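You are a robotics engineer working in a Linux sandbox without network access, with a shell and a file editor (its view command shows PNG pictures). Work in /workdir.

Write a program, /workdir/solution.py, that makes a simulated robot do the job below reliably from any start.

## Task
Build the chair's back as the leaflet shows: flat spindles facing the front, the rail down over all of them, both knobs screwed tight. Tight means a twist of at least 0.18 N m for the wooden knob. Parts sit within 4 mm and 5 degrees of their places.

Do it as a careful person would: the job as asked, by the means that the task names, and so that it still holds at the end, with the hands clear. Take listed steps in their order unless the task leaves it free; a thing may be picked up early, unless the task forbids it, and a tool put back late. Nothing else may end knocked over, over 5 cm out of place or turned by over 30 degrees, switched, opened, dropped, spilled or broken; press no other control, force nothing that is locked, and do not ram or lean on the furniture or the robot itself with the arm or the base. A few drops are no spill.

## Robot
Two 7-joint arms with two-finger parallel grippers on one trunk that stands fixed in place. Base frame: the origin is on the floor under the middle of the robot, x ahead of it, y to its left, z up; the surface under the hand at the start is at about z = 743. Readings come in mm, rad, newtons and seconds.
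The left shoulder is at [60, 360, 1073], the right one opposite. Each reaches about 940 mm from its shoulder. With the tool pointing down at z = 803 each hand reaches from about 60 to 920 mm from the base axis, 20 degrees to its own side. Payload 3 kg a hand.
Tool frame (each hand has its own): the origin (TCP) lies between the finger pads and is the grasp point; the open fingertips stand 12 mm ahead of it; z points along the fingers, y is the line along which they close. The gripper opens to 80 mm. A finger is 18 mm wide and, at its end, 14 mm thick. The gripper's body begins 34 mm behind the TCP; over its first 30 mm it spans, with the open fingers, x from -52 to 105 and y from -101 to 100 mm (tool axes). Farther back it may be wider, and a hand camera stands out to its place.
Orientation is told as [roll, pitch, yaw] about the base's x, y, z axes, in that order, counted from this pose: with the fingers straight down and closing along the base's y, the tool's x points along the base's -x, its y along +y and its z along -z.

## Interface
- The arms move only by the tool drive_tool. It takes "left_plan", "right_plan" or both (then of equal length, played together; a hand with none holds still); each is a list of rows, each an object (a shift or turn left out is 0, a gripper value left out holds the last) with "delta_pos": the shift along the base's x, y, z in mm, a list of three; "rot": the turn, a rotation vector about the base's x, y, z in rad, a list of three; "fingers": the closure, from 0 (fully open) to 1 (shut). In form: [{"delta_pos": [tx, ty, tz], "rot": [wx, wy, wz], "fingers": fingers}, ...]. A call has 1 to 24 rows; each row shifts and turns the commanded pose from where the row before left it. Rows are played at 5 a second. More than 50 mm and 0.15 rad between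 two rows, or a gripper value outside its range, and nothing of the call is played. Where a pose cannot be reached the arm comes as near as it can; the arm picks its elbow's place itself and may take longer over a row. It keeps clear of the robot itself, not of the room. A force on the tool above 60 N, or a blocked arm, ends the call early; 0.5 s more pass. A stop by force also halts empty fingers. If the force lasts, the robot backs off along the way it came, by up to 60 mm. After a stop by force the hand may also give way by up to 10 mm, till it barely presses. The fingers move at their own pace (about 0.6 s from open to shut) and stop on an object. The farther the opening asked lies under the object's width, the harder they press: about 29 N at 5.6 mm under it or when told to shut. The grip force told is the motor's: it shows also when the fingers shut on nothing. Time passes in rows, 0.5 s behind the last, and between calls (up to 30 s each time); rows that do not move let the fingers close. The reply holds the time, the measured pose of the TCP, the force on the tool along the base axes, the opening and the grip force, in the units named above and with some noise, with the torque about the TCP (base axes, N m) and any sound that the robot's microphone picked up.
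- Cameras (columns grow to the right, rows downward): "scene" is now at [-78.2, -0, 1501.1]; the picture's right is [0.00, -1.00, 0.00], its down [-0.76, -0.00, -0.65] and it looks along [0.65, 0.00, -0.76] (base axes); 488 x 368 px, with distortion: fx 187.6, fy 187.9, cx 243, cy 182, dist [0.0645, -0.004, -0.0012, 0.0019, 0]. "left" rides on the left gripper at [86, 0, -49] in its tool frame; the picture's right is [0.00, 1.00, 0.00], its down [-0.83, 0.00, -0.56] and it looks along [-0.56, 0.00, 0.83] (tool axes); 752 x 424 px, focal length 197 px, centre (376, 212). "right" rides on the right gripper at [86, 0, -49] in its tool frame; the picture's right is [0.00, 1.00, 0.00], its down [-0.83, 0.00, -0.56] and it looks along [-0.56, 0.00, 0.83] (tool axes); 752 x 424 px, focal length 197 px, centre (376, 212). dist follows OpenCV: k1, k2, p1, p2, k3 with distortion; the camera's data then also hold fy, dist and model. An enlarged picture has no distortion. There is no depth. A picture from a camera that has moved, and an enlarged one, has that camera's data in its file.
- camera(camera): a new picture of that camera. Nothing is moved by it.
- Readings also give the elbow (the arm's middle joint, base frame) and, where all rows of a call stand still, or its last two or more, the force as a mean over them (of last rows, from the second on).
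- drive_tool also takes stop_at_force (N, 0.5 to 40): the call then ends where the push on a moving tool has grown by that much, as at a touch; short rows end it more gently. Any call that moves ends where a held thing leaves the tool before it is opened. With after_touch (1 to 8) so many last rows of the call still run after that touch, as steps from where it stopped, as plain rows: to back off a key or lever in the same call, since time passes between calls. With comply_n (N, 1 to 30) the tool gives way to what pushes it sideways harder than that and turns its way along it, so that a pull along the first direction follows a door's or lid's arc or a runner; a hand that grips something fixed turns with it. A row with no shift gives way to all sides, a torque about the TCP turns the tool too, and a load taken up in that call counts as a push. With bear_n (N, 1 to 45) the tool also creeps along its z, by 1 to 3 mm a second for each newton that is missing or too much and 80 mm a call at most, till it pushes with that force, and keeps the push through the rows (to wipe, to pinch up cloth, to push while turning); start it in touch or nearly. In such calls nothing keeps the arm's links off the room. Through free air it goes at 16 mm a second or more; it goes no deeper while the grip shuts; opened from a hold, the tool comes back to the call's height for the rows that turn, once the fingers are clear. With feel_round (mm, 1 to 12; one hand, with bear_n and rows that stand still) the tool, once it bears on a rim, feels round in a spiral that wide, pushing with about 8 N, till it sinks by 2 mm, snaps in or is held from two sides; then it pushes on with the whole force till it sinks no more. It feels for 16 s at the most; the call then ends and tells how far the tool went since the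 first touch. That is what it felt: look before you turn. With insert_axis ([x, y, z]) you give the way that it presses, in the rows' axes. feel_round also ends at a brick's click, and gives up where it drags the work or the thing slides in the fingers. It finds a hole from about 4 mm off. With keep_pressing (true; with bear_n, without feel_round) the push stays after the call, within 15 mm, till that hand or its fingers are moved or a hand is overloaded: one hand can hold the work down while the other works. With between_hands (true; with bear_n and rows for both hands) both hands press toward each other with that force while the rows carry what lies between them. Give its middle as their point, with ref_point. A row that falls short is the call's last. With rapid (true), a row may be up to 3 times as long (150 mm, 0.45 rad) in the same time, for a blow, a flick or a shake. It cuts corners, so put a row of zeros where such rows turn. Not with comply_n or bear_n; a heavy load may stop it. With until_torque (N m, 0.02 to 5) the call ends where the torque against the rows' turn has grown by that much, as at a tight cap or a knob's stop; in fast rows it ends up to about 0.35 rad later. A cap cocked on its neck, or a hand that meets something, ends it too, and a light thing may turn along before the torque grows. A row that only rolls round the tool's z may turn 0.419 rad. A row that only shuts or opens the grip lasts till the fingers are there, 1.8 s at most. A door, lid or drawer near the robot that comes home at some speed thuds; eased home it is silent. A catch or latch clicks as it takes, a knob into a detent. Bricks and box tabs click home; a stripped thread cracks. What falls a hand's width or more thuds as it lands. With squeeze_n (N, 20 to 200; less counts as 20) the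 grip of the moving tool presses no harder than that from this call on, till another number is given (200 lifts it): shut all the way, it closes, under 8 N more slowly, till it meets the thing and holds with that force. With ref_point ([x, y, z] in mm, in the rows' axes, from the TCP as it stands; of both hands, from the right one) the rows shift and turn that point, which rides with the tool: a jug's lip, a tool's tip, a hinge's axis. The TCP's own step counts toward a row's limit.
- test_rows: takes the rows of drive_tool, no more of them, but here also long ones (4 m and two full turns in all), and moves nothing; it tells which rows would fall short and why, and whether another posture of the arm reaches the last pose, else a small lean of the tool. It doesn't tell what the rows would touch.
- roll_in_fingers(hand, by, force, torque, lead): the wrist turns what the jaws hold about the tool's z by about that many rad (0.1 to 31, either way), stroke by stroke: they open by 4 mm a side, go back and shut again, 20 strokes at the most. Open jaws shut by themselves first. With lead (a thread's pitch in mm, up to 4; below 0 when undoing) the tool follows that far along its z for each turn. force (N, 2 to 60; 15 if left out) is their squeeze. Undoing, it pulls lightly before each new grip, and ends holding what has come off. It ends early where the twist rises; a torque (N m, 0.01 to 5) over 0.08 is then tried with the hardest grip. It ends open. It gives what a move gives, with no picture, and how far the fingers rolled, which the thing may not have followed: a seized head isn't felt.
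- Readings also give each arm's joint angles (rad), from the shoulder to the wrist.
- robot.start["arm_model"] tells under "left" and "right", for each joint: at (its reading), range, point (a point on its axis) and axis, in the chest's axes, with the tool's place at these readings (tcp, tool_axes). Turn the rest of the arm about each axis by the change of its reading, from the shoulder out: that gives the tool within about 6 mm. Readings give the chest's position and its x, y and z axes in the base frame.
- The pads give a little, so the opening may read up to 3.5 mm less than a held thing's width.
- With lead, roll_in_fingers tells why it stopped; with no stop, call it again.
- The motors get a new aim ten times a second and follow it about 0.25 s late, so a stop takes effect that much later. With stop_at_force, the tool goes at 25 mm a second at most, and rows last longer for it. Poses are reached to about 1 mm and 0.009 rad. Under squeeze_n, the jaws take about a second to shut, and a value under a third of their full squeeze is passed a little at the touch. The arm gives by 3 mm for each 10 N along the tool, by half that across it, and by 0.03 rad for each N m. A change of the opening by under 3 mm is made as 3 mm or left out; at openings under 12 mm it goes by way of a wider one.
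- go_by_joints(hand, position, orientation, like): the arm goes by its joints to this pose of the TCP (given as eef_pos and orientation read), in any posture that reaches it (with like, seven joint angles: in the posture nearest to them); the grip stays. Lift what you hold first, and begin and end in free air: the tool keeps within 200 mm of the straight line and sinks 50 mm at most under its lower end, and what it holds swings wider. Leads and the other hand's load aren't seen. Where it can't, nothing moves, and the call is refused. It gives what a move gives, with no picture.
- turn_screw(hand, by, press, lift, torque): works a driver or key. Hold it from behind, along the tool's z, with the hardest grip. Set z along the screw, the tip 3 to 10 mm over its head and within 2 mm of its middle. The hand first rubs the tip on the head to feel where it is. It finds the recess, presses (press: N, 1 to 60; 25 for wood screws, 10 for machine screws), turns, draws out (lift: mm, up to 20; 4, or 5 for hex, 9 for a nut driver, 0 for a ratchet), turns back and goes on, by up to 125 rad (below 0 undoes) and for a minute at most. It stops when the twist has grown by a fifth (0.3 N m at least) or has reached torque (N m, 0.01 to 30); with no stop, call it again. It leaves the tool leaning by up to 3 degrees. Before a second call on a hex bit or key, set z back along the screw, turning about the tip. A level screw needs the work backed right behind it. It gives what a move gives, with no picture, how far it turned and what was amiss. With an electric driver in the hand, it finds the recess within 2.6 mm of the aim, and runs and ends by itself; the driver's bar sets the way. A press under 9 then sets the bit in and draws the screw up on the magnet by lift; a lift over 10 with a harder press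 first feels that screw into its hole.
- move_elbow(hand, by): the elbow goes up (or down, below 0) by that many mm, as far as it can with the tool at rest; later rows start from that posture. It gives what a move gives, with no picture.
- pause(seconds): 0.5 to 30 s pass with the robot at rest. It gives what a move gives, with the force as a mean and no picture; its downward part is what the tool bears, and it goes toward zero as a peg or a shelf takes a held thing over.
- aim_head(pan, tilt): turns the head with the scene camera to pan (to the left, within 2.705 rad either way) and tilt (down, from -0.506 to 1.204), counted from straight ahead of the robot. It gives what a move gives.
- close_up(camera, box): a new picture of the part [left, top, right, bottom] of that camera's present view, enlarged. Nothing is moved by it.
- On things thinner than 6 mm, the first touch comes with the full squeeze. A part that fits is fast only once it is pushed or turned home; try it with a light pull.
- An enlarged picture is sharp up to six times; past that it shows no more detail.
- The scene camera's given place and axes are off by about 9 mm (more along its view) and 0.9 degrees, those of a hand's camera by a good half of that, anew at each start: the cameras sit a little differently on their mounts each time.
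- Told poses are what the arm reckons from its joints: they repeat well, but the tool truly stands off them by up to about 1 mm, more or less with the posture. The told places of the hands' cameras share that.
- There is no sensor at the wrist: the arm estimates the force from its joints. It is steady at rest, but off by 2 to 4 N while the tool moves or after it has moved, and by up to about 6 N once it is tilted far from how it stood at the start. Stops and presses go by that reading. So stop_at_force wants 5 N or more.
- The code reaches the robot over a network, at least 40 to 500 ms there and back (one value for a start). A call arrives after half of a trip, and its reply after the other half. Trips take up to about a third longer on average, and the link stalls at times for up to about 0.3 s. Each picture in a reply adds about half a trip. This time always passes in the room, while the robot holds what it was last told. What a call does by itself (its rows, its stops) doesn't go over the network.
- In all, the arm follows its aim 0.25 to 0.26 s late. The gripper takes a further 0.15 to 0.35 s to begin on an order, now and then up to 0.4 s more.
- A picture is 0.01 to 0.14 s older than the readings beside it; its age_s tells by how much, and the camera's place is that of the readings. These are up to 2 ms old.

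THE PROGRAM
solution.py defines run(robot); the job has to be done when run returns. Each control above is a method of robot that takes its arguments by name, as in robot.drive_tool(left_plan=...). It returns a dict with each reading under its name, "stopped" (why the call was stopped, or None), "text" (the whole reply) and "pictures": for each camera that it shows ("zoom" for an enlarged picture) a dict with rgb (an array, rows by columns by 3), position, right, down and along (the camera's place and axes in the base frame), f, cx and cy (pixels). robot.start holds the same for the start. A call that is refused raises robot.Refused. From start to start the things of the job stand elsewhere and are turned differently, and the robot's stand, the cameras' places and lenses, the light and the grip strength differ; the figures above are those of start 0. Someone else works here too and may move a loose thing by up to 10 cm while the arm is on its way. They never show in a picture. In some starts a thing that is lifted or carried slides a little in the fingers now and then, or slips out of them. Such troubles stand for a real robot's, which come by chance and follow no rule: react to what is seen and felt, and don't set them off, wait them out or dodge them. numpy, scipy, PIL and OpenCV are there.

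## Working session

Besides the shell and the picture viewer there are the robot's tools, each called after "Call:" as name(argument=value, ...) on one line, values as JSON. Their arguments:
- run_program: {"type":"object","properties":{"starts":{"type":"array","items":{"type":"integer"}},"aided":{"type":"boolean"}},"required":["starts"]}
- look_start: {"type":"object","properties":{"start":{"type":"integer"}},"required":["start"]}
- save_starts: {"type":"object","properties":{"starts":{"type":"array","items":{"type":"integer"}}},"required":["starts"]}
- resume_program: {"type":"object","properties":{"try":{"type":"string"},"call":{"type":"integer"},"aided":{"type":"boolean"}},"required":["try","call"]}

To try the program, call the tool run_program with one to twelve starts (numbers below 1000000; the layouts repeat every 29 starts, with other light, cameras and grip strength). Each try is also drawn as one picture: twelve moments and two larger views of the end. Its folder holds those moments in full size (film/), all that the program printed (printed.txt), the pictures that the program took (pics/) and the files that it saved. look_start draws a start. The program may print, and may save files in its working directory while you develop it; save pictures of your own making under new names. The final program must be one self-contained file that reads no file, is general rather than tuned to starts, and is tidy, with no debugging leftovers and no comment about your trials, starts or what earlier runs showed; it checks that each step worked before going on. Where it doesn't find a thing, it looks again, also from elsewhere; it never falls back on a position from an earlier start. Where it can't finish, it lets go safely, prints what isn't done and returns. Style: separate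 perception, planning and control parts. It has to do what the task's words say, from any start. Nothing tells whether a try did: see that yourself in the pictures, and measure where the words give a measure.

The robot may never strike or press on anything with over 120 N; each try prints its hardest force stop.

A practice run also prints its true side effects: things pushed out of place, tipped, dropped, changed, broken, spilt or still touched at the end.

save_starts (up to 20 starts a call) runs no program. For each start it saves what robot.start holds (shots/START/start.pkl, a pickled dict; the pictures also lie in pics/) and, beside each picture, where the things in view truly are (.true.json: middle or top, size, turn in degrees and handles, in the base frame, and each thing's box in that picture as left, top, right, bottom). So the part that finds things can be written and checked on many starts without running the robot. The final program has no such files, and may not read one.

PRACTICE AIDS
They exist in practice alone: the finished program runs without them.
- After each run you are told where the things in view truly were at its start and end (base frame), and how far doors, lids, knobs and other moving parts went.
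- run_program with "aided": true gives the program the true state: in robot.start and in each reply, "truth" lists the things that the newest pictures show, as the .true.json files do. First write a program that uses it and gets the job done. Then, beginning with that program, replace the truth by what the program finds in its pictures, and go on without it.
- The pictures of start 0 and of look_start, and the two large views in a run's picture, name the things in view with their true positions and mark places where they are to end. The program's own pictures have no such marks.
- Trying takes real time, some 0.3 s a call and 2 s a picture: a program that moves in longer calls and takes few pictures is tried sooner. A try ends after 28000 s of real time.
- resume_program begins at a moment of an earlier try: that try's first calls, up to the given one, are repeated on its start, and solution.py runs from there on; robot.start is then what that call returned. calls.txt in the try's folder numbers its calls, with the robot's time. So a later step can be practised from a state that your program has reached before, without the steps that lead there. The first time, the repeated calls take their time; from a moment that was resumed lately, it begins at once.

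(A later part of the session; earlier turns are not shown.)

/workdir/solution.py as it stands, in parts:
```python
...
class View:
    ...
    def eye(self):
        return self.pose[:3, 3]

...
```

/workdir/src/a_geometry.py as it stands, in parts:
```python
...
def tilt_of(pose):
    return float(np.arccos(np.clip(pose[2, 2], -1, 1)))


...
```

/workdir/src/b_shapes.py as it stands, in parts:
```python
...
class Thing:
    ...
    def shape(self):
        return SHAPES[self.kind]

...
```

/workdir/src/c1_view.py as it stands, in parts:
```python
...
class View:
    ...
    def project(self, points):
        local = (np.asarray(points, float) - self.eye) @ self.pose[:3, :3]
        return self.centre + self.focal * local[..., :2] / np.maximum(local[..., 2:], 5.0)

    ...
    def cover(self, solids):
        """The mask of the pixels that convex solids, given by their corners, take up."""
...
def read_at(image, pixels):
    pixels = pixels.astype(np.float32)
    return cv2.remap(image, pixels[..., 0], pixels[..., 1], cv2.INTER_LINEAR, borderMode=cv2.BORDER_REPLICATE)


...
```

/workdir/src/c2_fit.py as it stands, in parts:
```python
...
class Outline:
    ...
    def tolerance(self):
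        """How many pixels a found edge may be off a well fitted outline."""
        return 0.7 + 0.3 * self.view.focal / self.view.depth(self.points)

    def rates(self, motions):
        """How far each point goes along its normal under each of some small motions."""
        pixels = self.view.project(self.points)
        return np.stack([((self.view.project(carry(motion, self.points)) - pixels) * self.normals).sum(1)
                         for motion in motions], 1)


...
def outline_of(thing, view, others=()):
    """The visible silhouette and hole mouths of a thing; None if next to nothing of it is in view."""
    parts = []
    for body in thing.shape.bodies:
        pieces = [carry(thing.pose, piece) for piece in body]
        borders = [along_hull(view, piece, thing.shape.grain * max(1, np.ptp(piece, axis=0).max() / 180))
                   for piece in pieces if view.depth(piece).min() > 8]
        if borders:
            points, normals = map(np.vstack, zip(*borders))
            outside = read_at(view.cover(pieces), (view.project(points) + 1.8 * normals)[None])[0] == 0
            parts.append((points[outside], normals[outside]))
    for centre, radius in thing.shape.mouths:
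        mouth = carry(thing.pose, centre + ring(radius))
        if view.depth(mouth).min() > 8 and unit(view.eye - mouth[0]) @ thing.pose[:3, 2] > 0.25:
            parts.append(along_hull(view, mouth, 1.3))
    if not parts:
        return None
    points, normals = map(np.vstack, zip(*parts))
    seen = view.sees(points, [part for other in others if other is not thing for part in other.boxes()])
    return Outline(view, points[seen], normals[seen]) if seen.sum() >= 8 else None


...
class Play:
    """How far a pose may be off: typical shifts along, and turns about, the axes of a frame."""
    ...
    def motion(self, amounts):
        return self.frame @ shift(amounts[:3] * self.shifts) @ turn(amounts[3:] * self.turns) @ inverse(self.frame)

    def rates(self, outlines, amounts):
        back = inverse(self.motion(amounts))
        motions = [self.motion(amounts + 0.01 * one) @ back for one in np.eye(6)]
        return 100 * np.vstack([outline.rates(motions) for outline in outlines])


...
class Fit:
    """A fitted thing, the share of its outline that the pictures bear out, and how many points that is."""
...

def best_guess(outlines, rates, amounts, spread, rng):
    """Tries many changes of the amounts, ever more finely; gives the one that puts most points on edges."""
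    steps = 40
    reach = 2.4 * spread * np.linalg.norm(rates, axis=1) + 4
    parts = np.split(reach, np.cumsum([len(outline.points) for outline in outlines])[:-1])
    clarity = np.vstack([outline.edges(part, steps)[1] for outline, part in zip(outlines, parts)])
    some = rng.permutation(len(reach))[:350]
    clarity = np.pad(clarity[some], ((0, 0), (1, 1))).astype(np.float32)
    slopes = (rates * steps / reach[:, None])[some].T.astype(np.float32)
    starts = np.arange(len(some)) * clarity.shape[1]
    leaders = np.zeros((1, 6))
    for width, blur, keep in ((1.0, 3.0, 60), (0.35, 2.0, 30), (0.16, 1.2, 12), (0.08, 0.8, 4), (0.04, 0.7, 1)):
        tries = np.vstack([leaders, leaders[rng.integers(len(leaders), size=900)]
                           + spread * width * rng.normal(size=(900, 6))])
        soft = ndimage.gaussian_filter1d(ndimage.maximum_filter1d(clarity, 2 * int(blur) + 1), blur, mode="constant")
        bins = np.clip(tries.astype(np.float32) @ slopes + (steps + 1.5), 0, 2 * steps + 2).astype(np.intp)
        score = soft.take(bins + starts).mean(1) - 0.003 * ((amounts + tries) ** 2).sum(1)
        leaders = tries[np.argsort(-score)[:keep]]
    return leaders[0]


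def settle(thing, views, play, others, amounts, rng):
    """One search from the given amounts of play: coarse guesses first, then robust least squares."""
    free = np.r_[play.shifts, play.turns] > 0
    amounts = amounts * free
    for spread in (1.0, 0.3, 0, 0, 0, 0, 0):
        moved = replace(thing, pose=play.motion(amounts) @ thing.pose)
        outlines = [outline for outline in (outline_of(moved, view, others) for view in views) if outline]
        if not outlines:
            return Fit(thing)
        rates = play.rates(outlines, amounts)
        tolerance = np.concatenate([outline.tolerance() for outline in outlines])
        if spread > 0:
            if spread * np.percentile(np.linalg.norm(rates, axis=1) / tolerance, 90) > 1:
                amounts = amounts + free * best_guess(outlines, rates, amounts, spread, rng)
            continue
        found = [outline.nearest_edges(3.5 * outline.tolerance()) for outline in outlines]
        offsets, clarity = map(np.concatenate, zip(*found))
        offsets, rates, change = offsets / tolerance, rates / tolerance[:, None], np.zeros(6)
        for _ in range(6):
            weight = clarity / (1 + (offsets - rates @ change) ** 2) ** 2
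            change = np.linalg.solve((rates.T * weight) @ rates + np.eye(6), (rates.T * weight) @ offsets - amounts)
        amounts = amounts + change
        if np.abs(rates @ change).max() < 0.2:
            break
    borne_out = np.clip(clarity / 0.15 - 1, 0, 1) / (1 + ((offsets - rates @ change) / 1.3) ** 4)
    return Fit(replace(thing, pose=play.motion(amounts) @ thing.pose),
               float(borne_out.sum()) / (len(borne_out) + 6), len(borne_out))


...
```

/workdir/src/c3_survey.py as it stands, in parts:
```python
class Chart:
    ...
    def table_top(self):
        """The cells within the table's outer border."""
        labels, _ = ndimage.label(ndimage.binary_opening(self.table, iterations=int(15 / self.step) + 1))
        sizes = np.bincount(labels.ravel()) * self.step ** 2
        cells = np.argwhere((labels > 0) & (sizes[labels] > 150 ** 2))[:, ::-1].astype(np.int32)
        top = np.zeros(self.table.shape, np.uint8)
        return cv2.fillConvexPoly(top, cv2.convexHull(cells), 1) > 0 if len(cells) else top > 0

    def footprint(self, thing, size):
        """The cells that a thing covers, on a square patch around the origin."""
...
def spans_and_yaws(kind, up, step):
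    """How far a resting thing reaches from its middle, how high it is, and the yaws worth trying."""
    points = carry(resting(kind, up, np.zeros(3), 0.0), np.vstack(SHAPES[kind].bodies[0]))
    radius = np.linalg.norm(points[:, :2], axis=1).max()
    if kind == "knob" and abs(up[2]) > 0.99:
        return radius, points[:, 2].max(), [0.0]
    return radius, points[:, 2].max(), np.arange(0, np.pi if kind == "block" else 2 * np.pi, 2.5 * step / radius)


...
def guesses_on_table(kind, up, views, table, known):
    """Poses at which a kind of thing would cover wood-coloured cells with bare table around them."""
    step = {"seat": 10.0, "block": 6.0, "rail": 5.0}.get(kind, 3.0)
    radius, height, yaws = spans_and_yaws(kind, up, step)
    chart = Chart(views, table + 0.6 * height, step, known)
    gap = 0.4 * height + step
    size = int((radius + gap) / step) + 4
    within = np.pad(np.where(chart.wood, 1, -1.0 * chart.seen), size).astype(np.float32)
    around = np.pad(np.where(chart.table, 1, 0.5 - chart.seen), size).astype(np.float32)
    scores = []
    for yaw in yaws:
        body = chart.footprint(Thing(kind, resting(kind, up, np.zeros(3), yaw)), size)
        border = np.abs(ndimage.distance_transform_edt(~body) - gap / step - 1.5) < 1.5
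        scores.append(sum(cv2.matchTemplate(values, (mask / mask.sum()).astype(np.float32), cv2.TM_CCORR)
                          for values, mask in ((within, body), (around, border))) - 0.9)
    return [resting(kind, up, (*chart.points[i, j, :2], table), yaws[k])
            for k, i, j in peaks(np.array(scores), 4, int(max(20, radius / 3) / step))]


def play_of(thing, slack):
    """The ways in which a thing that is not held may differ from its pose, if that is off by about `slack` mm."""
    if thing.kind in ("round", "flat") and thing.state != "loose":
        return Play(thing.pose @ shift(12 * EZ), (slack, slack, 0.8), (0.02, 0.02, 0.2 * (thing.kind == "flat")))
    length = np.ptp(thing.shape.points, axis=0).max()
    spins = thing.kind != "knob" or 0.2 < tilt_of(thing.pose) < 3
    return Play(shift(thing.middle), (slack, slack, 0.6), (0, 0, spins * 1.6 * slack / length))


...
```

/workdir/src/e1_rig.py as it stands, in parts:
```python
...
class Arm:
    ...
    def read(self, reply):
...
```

View /workdir/view/a.png

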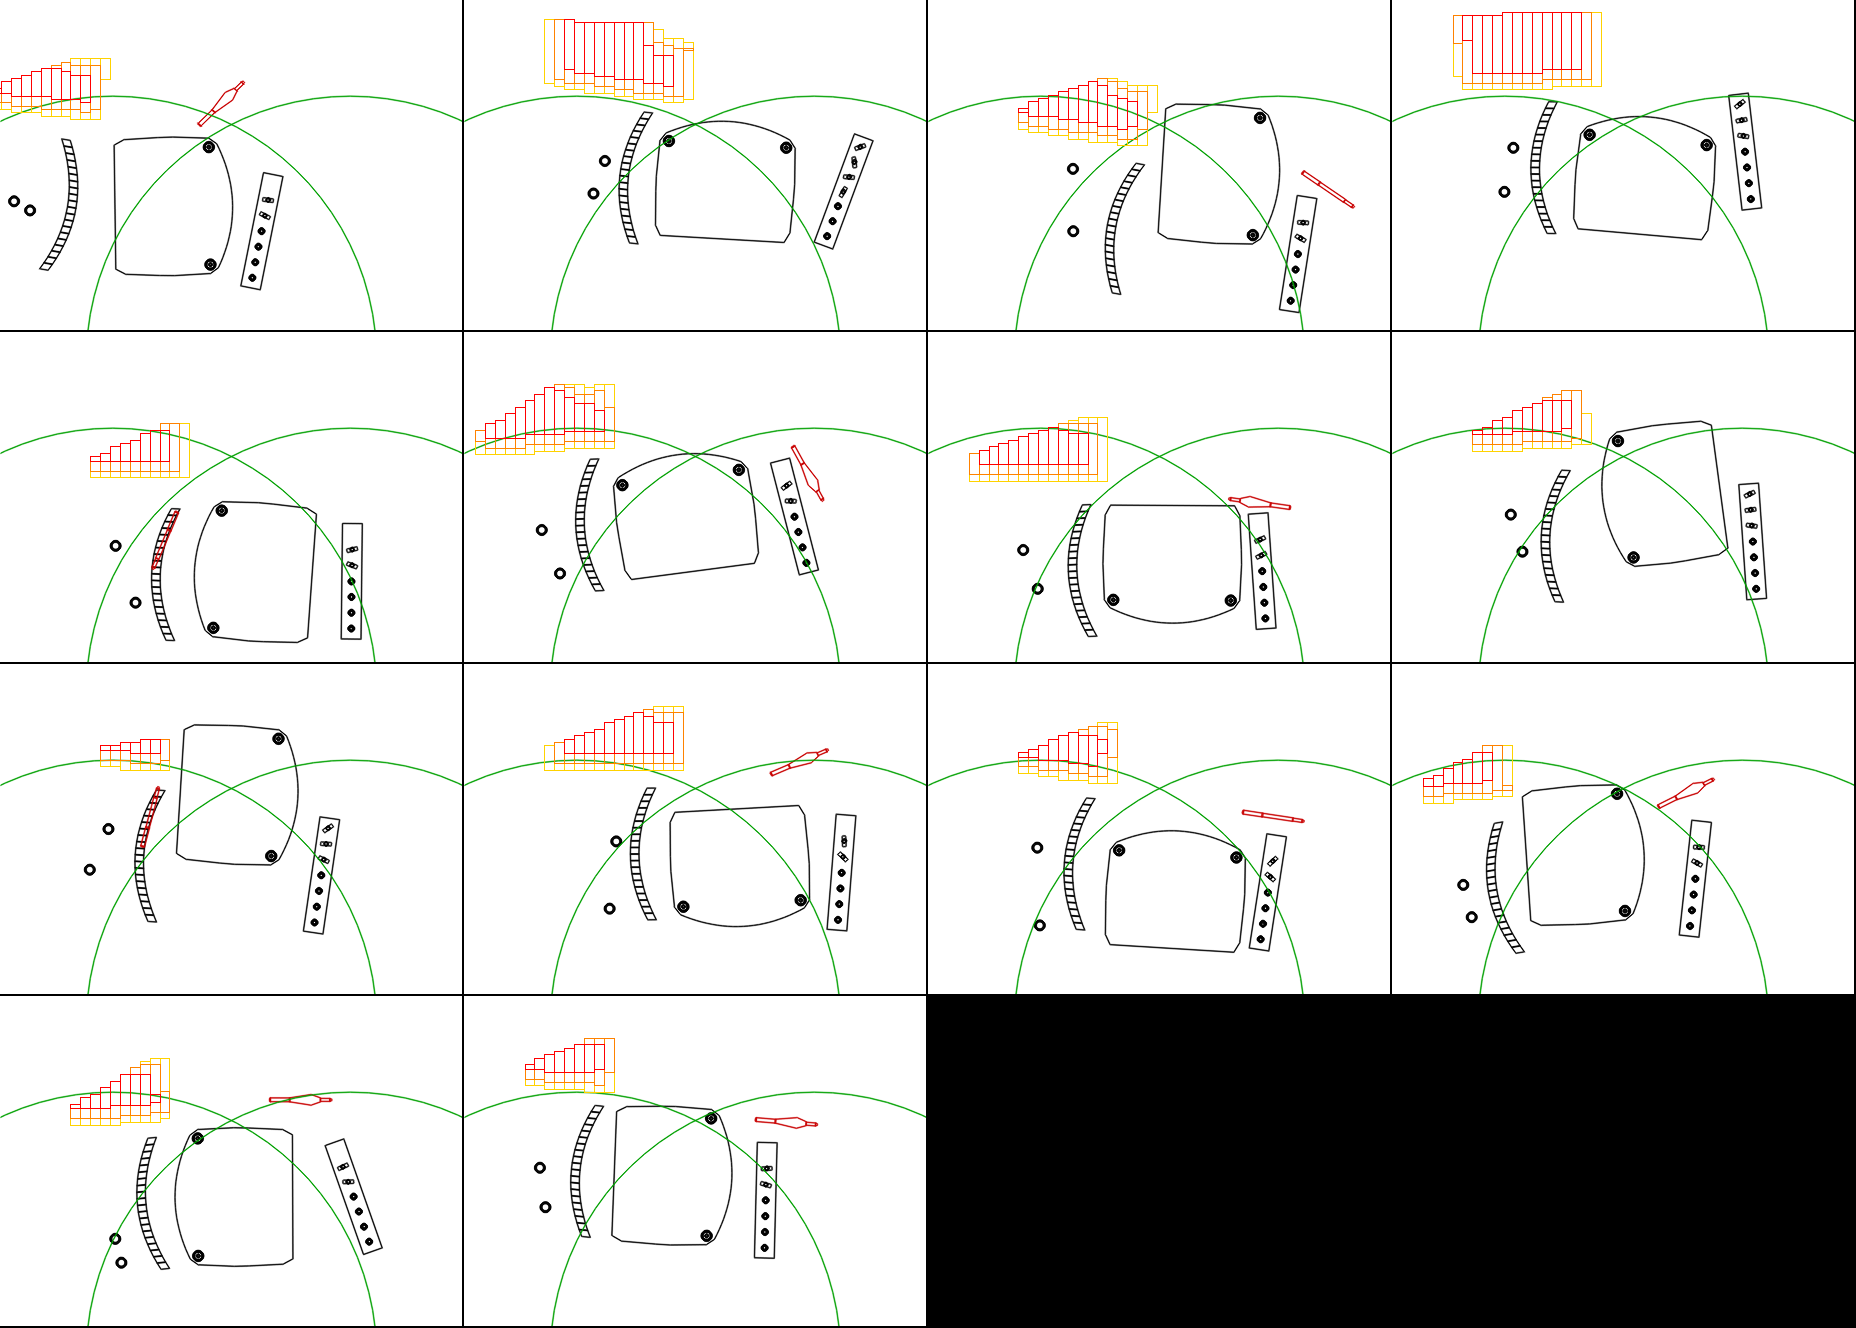

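```bash
cd /workdir && python3 - <<'EOF'
p='src/c2_fit.py'; s=open(p).read()
s=s.replace('''def best_guess(''','''def importance(rates):
    """Weights, summing to one, that favour the few points which alone tell of some motion, such as a rod's ends."""
    leverage = (rates @ np.linalg.inv(rates.T @ rates + 20 * np.eye(6)) * rates).sum(1)
    weights = 1 + np.minimum(leverage / (leverage.mean() + 1e-9), 6)
    return weights / weights.sum()


def best_guess(''')
s=s.replace("    some = rng.permutation(len(reach))[:350]\n","    tolerance = np.concatenate([outline.tolerance() for outline in outlines])\n    some = np.searchsorted(np.cumsum(importance(rates / tolerance[:, None])), np.arange(0.5, 250) / 250)\n")
s=s.replace('''    return Fit(replace(thing, pose=play.motion(amounts) @ thing.pose),
               float(borne_out.sum()) / (len(borne_out) + 6), len(borne_out))''','''    match = float(borne_out @ importance(rates)) * len(rates) / (len(rates) + 8)
    return Fit(replace(thing, pose=play.motion(amounts) @ thing.pose), match, len(rates))''')
s=s.replace("size=900)]","size=600)]").replace("size=(900, 6)","size=(600, 6)")
s=s.replace('''            outside = read_at(view.cover(pieces), (view.project(points) + 1.8 * normals)[None])[0] == 0''','''            outside = read_at(view.cover(pieces), (view.project(points) + 1.8 * normals)[None])[0] == 0''')
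open(p,'w').write(s)
p='src/c3_survey.py'; s=open(p).read()
s=s.replace('''        cells = np.argwhere((labels > 0) & (sizes[labels] > 150 ** 2))[:, ::-1].astype(np.int32)
        top = np.zeros(self.table.shape, np.uint8)
        return cv2.fillConvexPoly(top, cv2.convexHull(cells), 1) > 0 if len(cells) else top > 0''','''        cells = np.argwhere((labels > 0) & (sizes[labels] > 150 ** 2))[:, ::-1].astype(np.int32)
        top = np.zeros(self.table.shape, np.uint8)
        if len(cells):
            cv2.fillConvexPoly(top, cv2.boxPoints(cv2.minAreaRect(cells)).astype(np.int32), 1)
        return top > 0''')
s=s.replace('''        scores.append(sum(cv2.matchTemplate(values, (mask / mask.sum()).astype(np.float32), cv2.TM_CCORR)
                          for values, mask in ((within, body), (around, border))) - 0.9)''','''        wooden, free = (cv2.matchTemplate(values, (mask / mask.sum()).astype(np.float32), cv2.TM_CCORR)
                        for values, mask in ((within, body), (around, border)))
        scores.append((wooden + free - 0.8) * (wooden > 0.25))''')
s=s.replace("np.arange(0, np.pi if kind == \"block\" else 2 * np.pi, 2.5 * step / radius)","np.arange(0, np.pi if kind == \"block\" else 2 * np.pi, 2 * step / radius)")
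s=s.replace("    length = np.ptp(thing.shape.points, axis=0).max()\n","    if thing.kind == \"rail\" and tilt_of(thing.pose) < 0.2:\n        return Play(thing.pose, (2.5 * slack, slack, 0.6), (0, 0, slack / 150))\n    length = np.ptp(thing.shape.points, axis=0).max()\n")
open(p,'w').write(s)
EOF
python3 -m cProfile -o /tmp/prof dev/p5.py; python3 -c "
import pstats; pstats.Stats('/tmp/prof').sort_stats('tottime').print_stats(12)" | tail -17 | cut -c1-150
```

```text
9 [10.  3. -4.  0.] 12 s2 r1 f1(8) r1 f2(3) r1 f1 r1 r2 k2 k2 [0.19 0.76 0.77 0.83 0.76 0.78 0.77] 10.8
15 [-11.  -6.  -8.   0.] 12 s3 r2 f2(-16) r1 f1(19) r2 f2(13) r47 r3 k3 k2 [0.75 0.61 0.65 0.75 0.76 0.8  0.85] 13.3
24 [  9. -10.   9.   0.] 12 s2 r2 f2(7) r2 f2(6) r2 f2 r2 r1 k1 k1 [0.23 0.73 0.8  0.82 0.86 0.81 0.82] 18.5
30 [ -2. -10.  -9.   1.] 12 s2 r3 f2(9) r3 f2(1) r3 f4(6) r2 r1 k1 k2 [0.78 0.81 0.85 0.87 0.82 0.76 0.85] 13.9
31 [ 7. -4. -5.  0.] 12 s3 r1 f2(4) r2 f2(9) r2 f2 r3 r2 k2 k3 [0.15 0.79 0.81 0.83 0.87 0.86 0.85] 13.0
36 [ 9. -8.  3.  0.] 12 s1 r1 f2(9) r1 f1(6) r0 f1 r0 r0 k1 k1 [0.81 0.78 0.73 0.73 0.76 0.74 0.17] 13.0
41 [ 2.  8. -3.  0.] 12 s2 r0 f1(46) r1 f1(20) r1 f1 r1 r2 k1 k2 [0.92 0.91 0.89 0.83 0.73 0.82 0.17] 17.6
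45 [-10.  -2.   3.  -0.] 12 s2 r1 f2(12) r1 f1(4) r1 f1(-3) r2 r0 k1 k1 [0.8  0.8  0.82 0.82 0.8  0.79 0.84] 13.7
48 [-9. 20. -7. -1.] 12 s2 r1 f2(7) r1 f2(5) r1 f1(18) r1 r2 k2 k2 [0.77 0.77 0.77 0.87 0.85 0.83 0.85] 12.9
52 [ -3. -10.  -5.   0.] 12 s2 r1 f2(-19) r1 f2(-84) r2 f2 r2 r2 k2 k2 [0.17 0.77 0.78 0.86 0.83 0.84 0.86] 13.8
62 [-11.   5.   1.   0.] 12 s3 r3 f4(-5) r4 f3(9) r3 f3 r3 r4 k3 k4 [0.22 0.7  0.78 0.81 0.87 0.88 0.83] 19.3
64 [-12.   6.  -0.  -0.] 12 s2 r2 f1(8) r1 f1(4) r1 f2 r1 r2 k2 k1 [0.18 0.81 0.72 0.81 0.81 0.82 0.82] 13.1
80 [-9.  8. -1.  0.] 12 s2 r2 f1(7) r2 f1(5) r1 f2 r1 r1 k1 k1 [0.85 0.85 0.8  0.81 0.82 0.86 0.12] 14.1
97 [ 8. 33.  2. -0.] 12 s2 r1 f1(10) r1 f1(4) r1 f2 r1 r1 k2 k2 [0.17 0.76 0.74 0.81 0.81 0.8  0.83] 20.7
[1.41 0.91 3.86 8.57 1.17 1.13 3.69]
   List reduced from 2701 to 12 due to restriction <12>

   ncalls  tottime  percall  cumtime  percall filename:lineno(function)
  2303107   38.254    0.000   38.254    0.000 {method 'reduce' of 'numpy.ufunc' objects}
    27139   30.220    0.001   30.220    0.001 {built-in method numpy._core._multiarray_umath.c_einsum}
    15192   20.327    0.001   20.327    0.001 {matchTemplate}
  1016791   10.460    0.000   10.915    0.000 /workdir/src/c1_view.py:29(project)
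   137976    8.852    0.000    8.852    0.000 {remap}
   132120    6.844    0.000   15.280    0.000 /workdir/src/c2_fit.py:14(<genexpr>)
   239211    6.775    0.000   25.058    0.000 /workdir/src/c2_fit.py:40(along_hull)
    26424    5.711    0.000   35.292    0.001 /workdir/src/c2_fit.py:8(edges)
    29494    5.645    0.000   66.027    0.002 /workdir/src/c1_view.py:37(sees)
  1494310    5.029    0.000    7.740    0.000 /workdir/src/a_geometry.py:57(inverse)
     3739    4.718    0.001   33.388    0.009 /workdir/src/c2_fit.py:105(best_guess)
```

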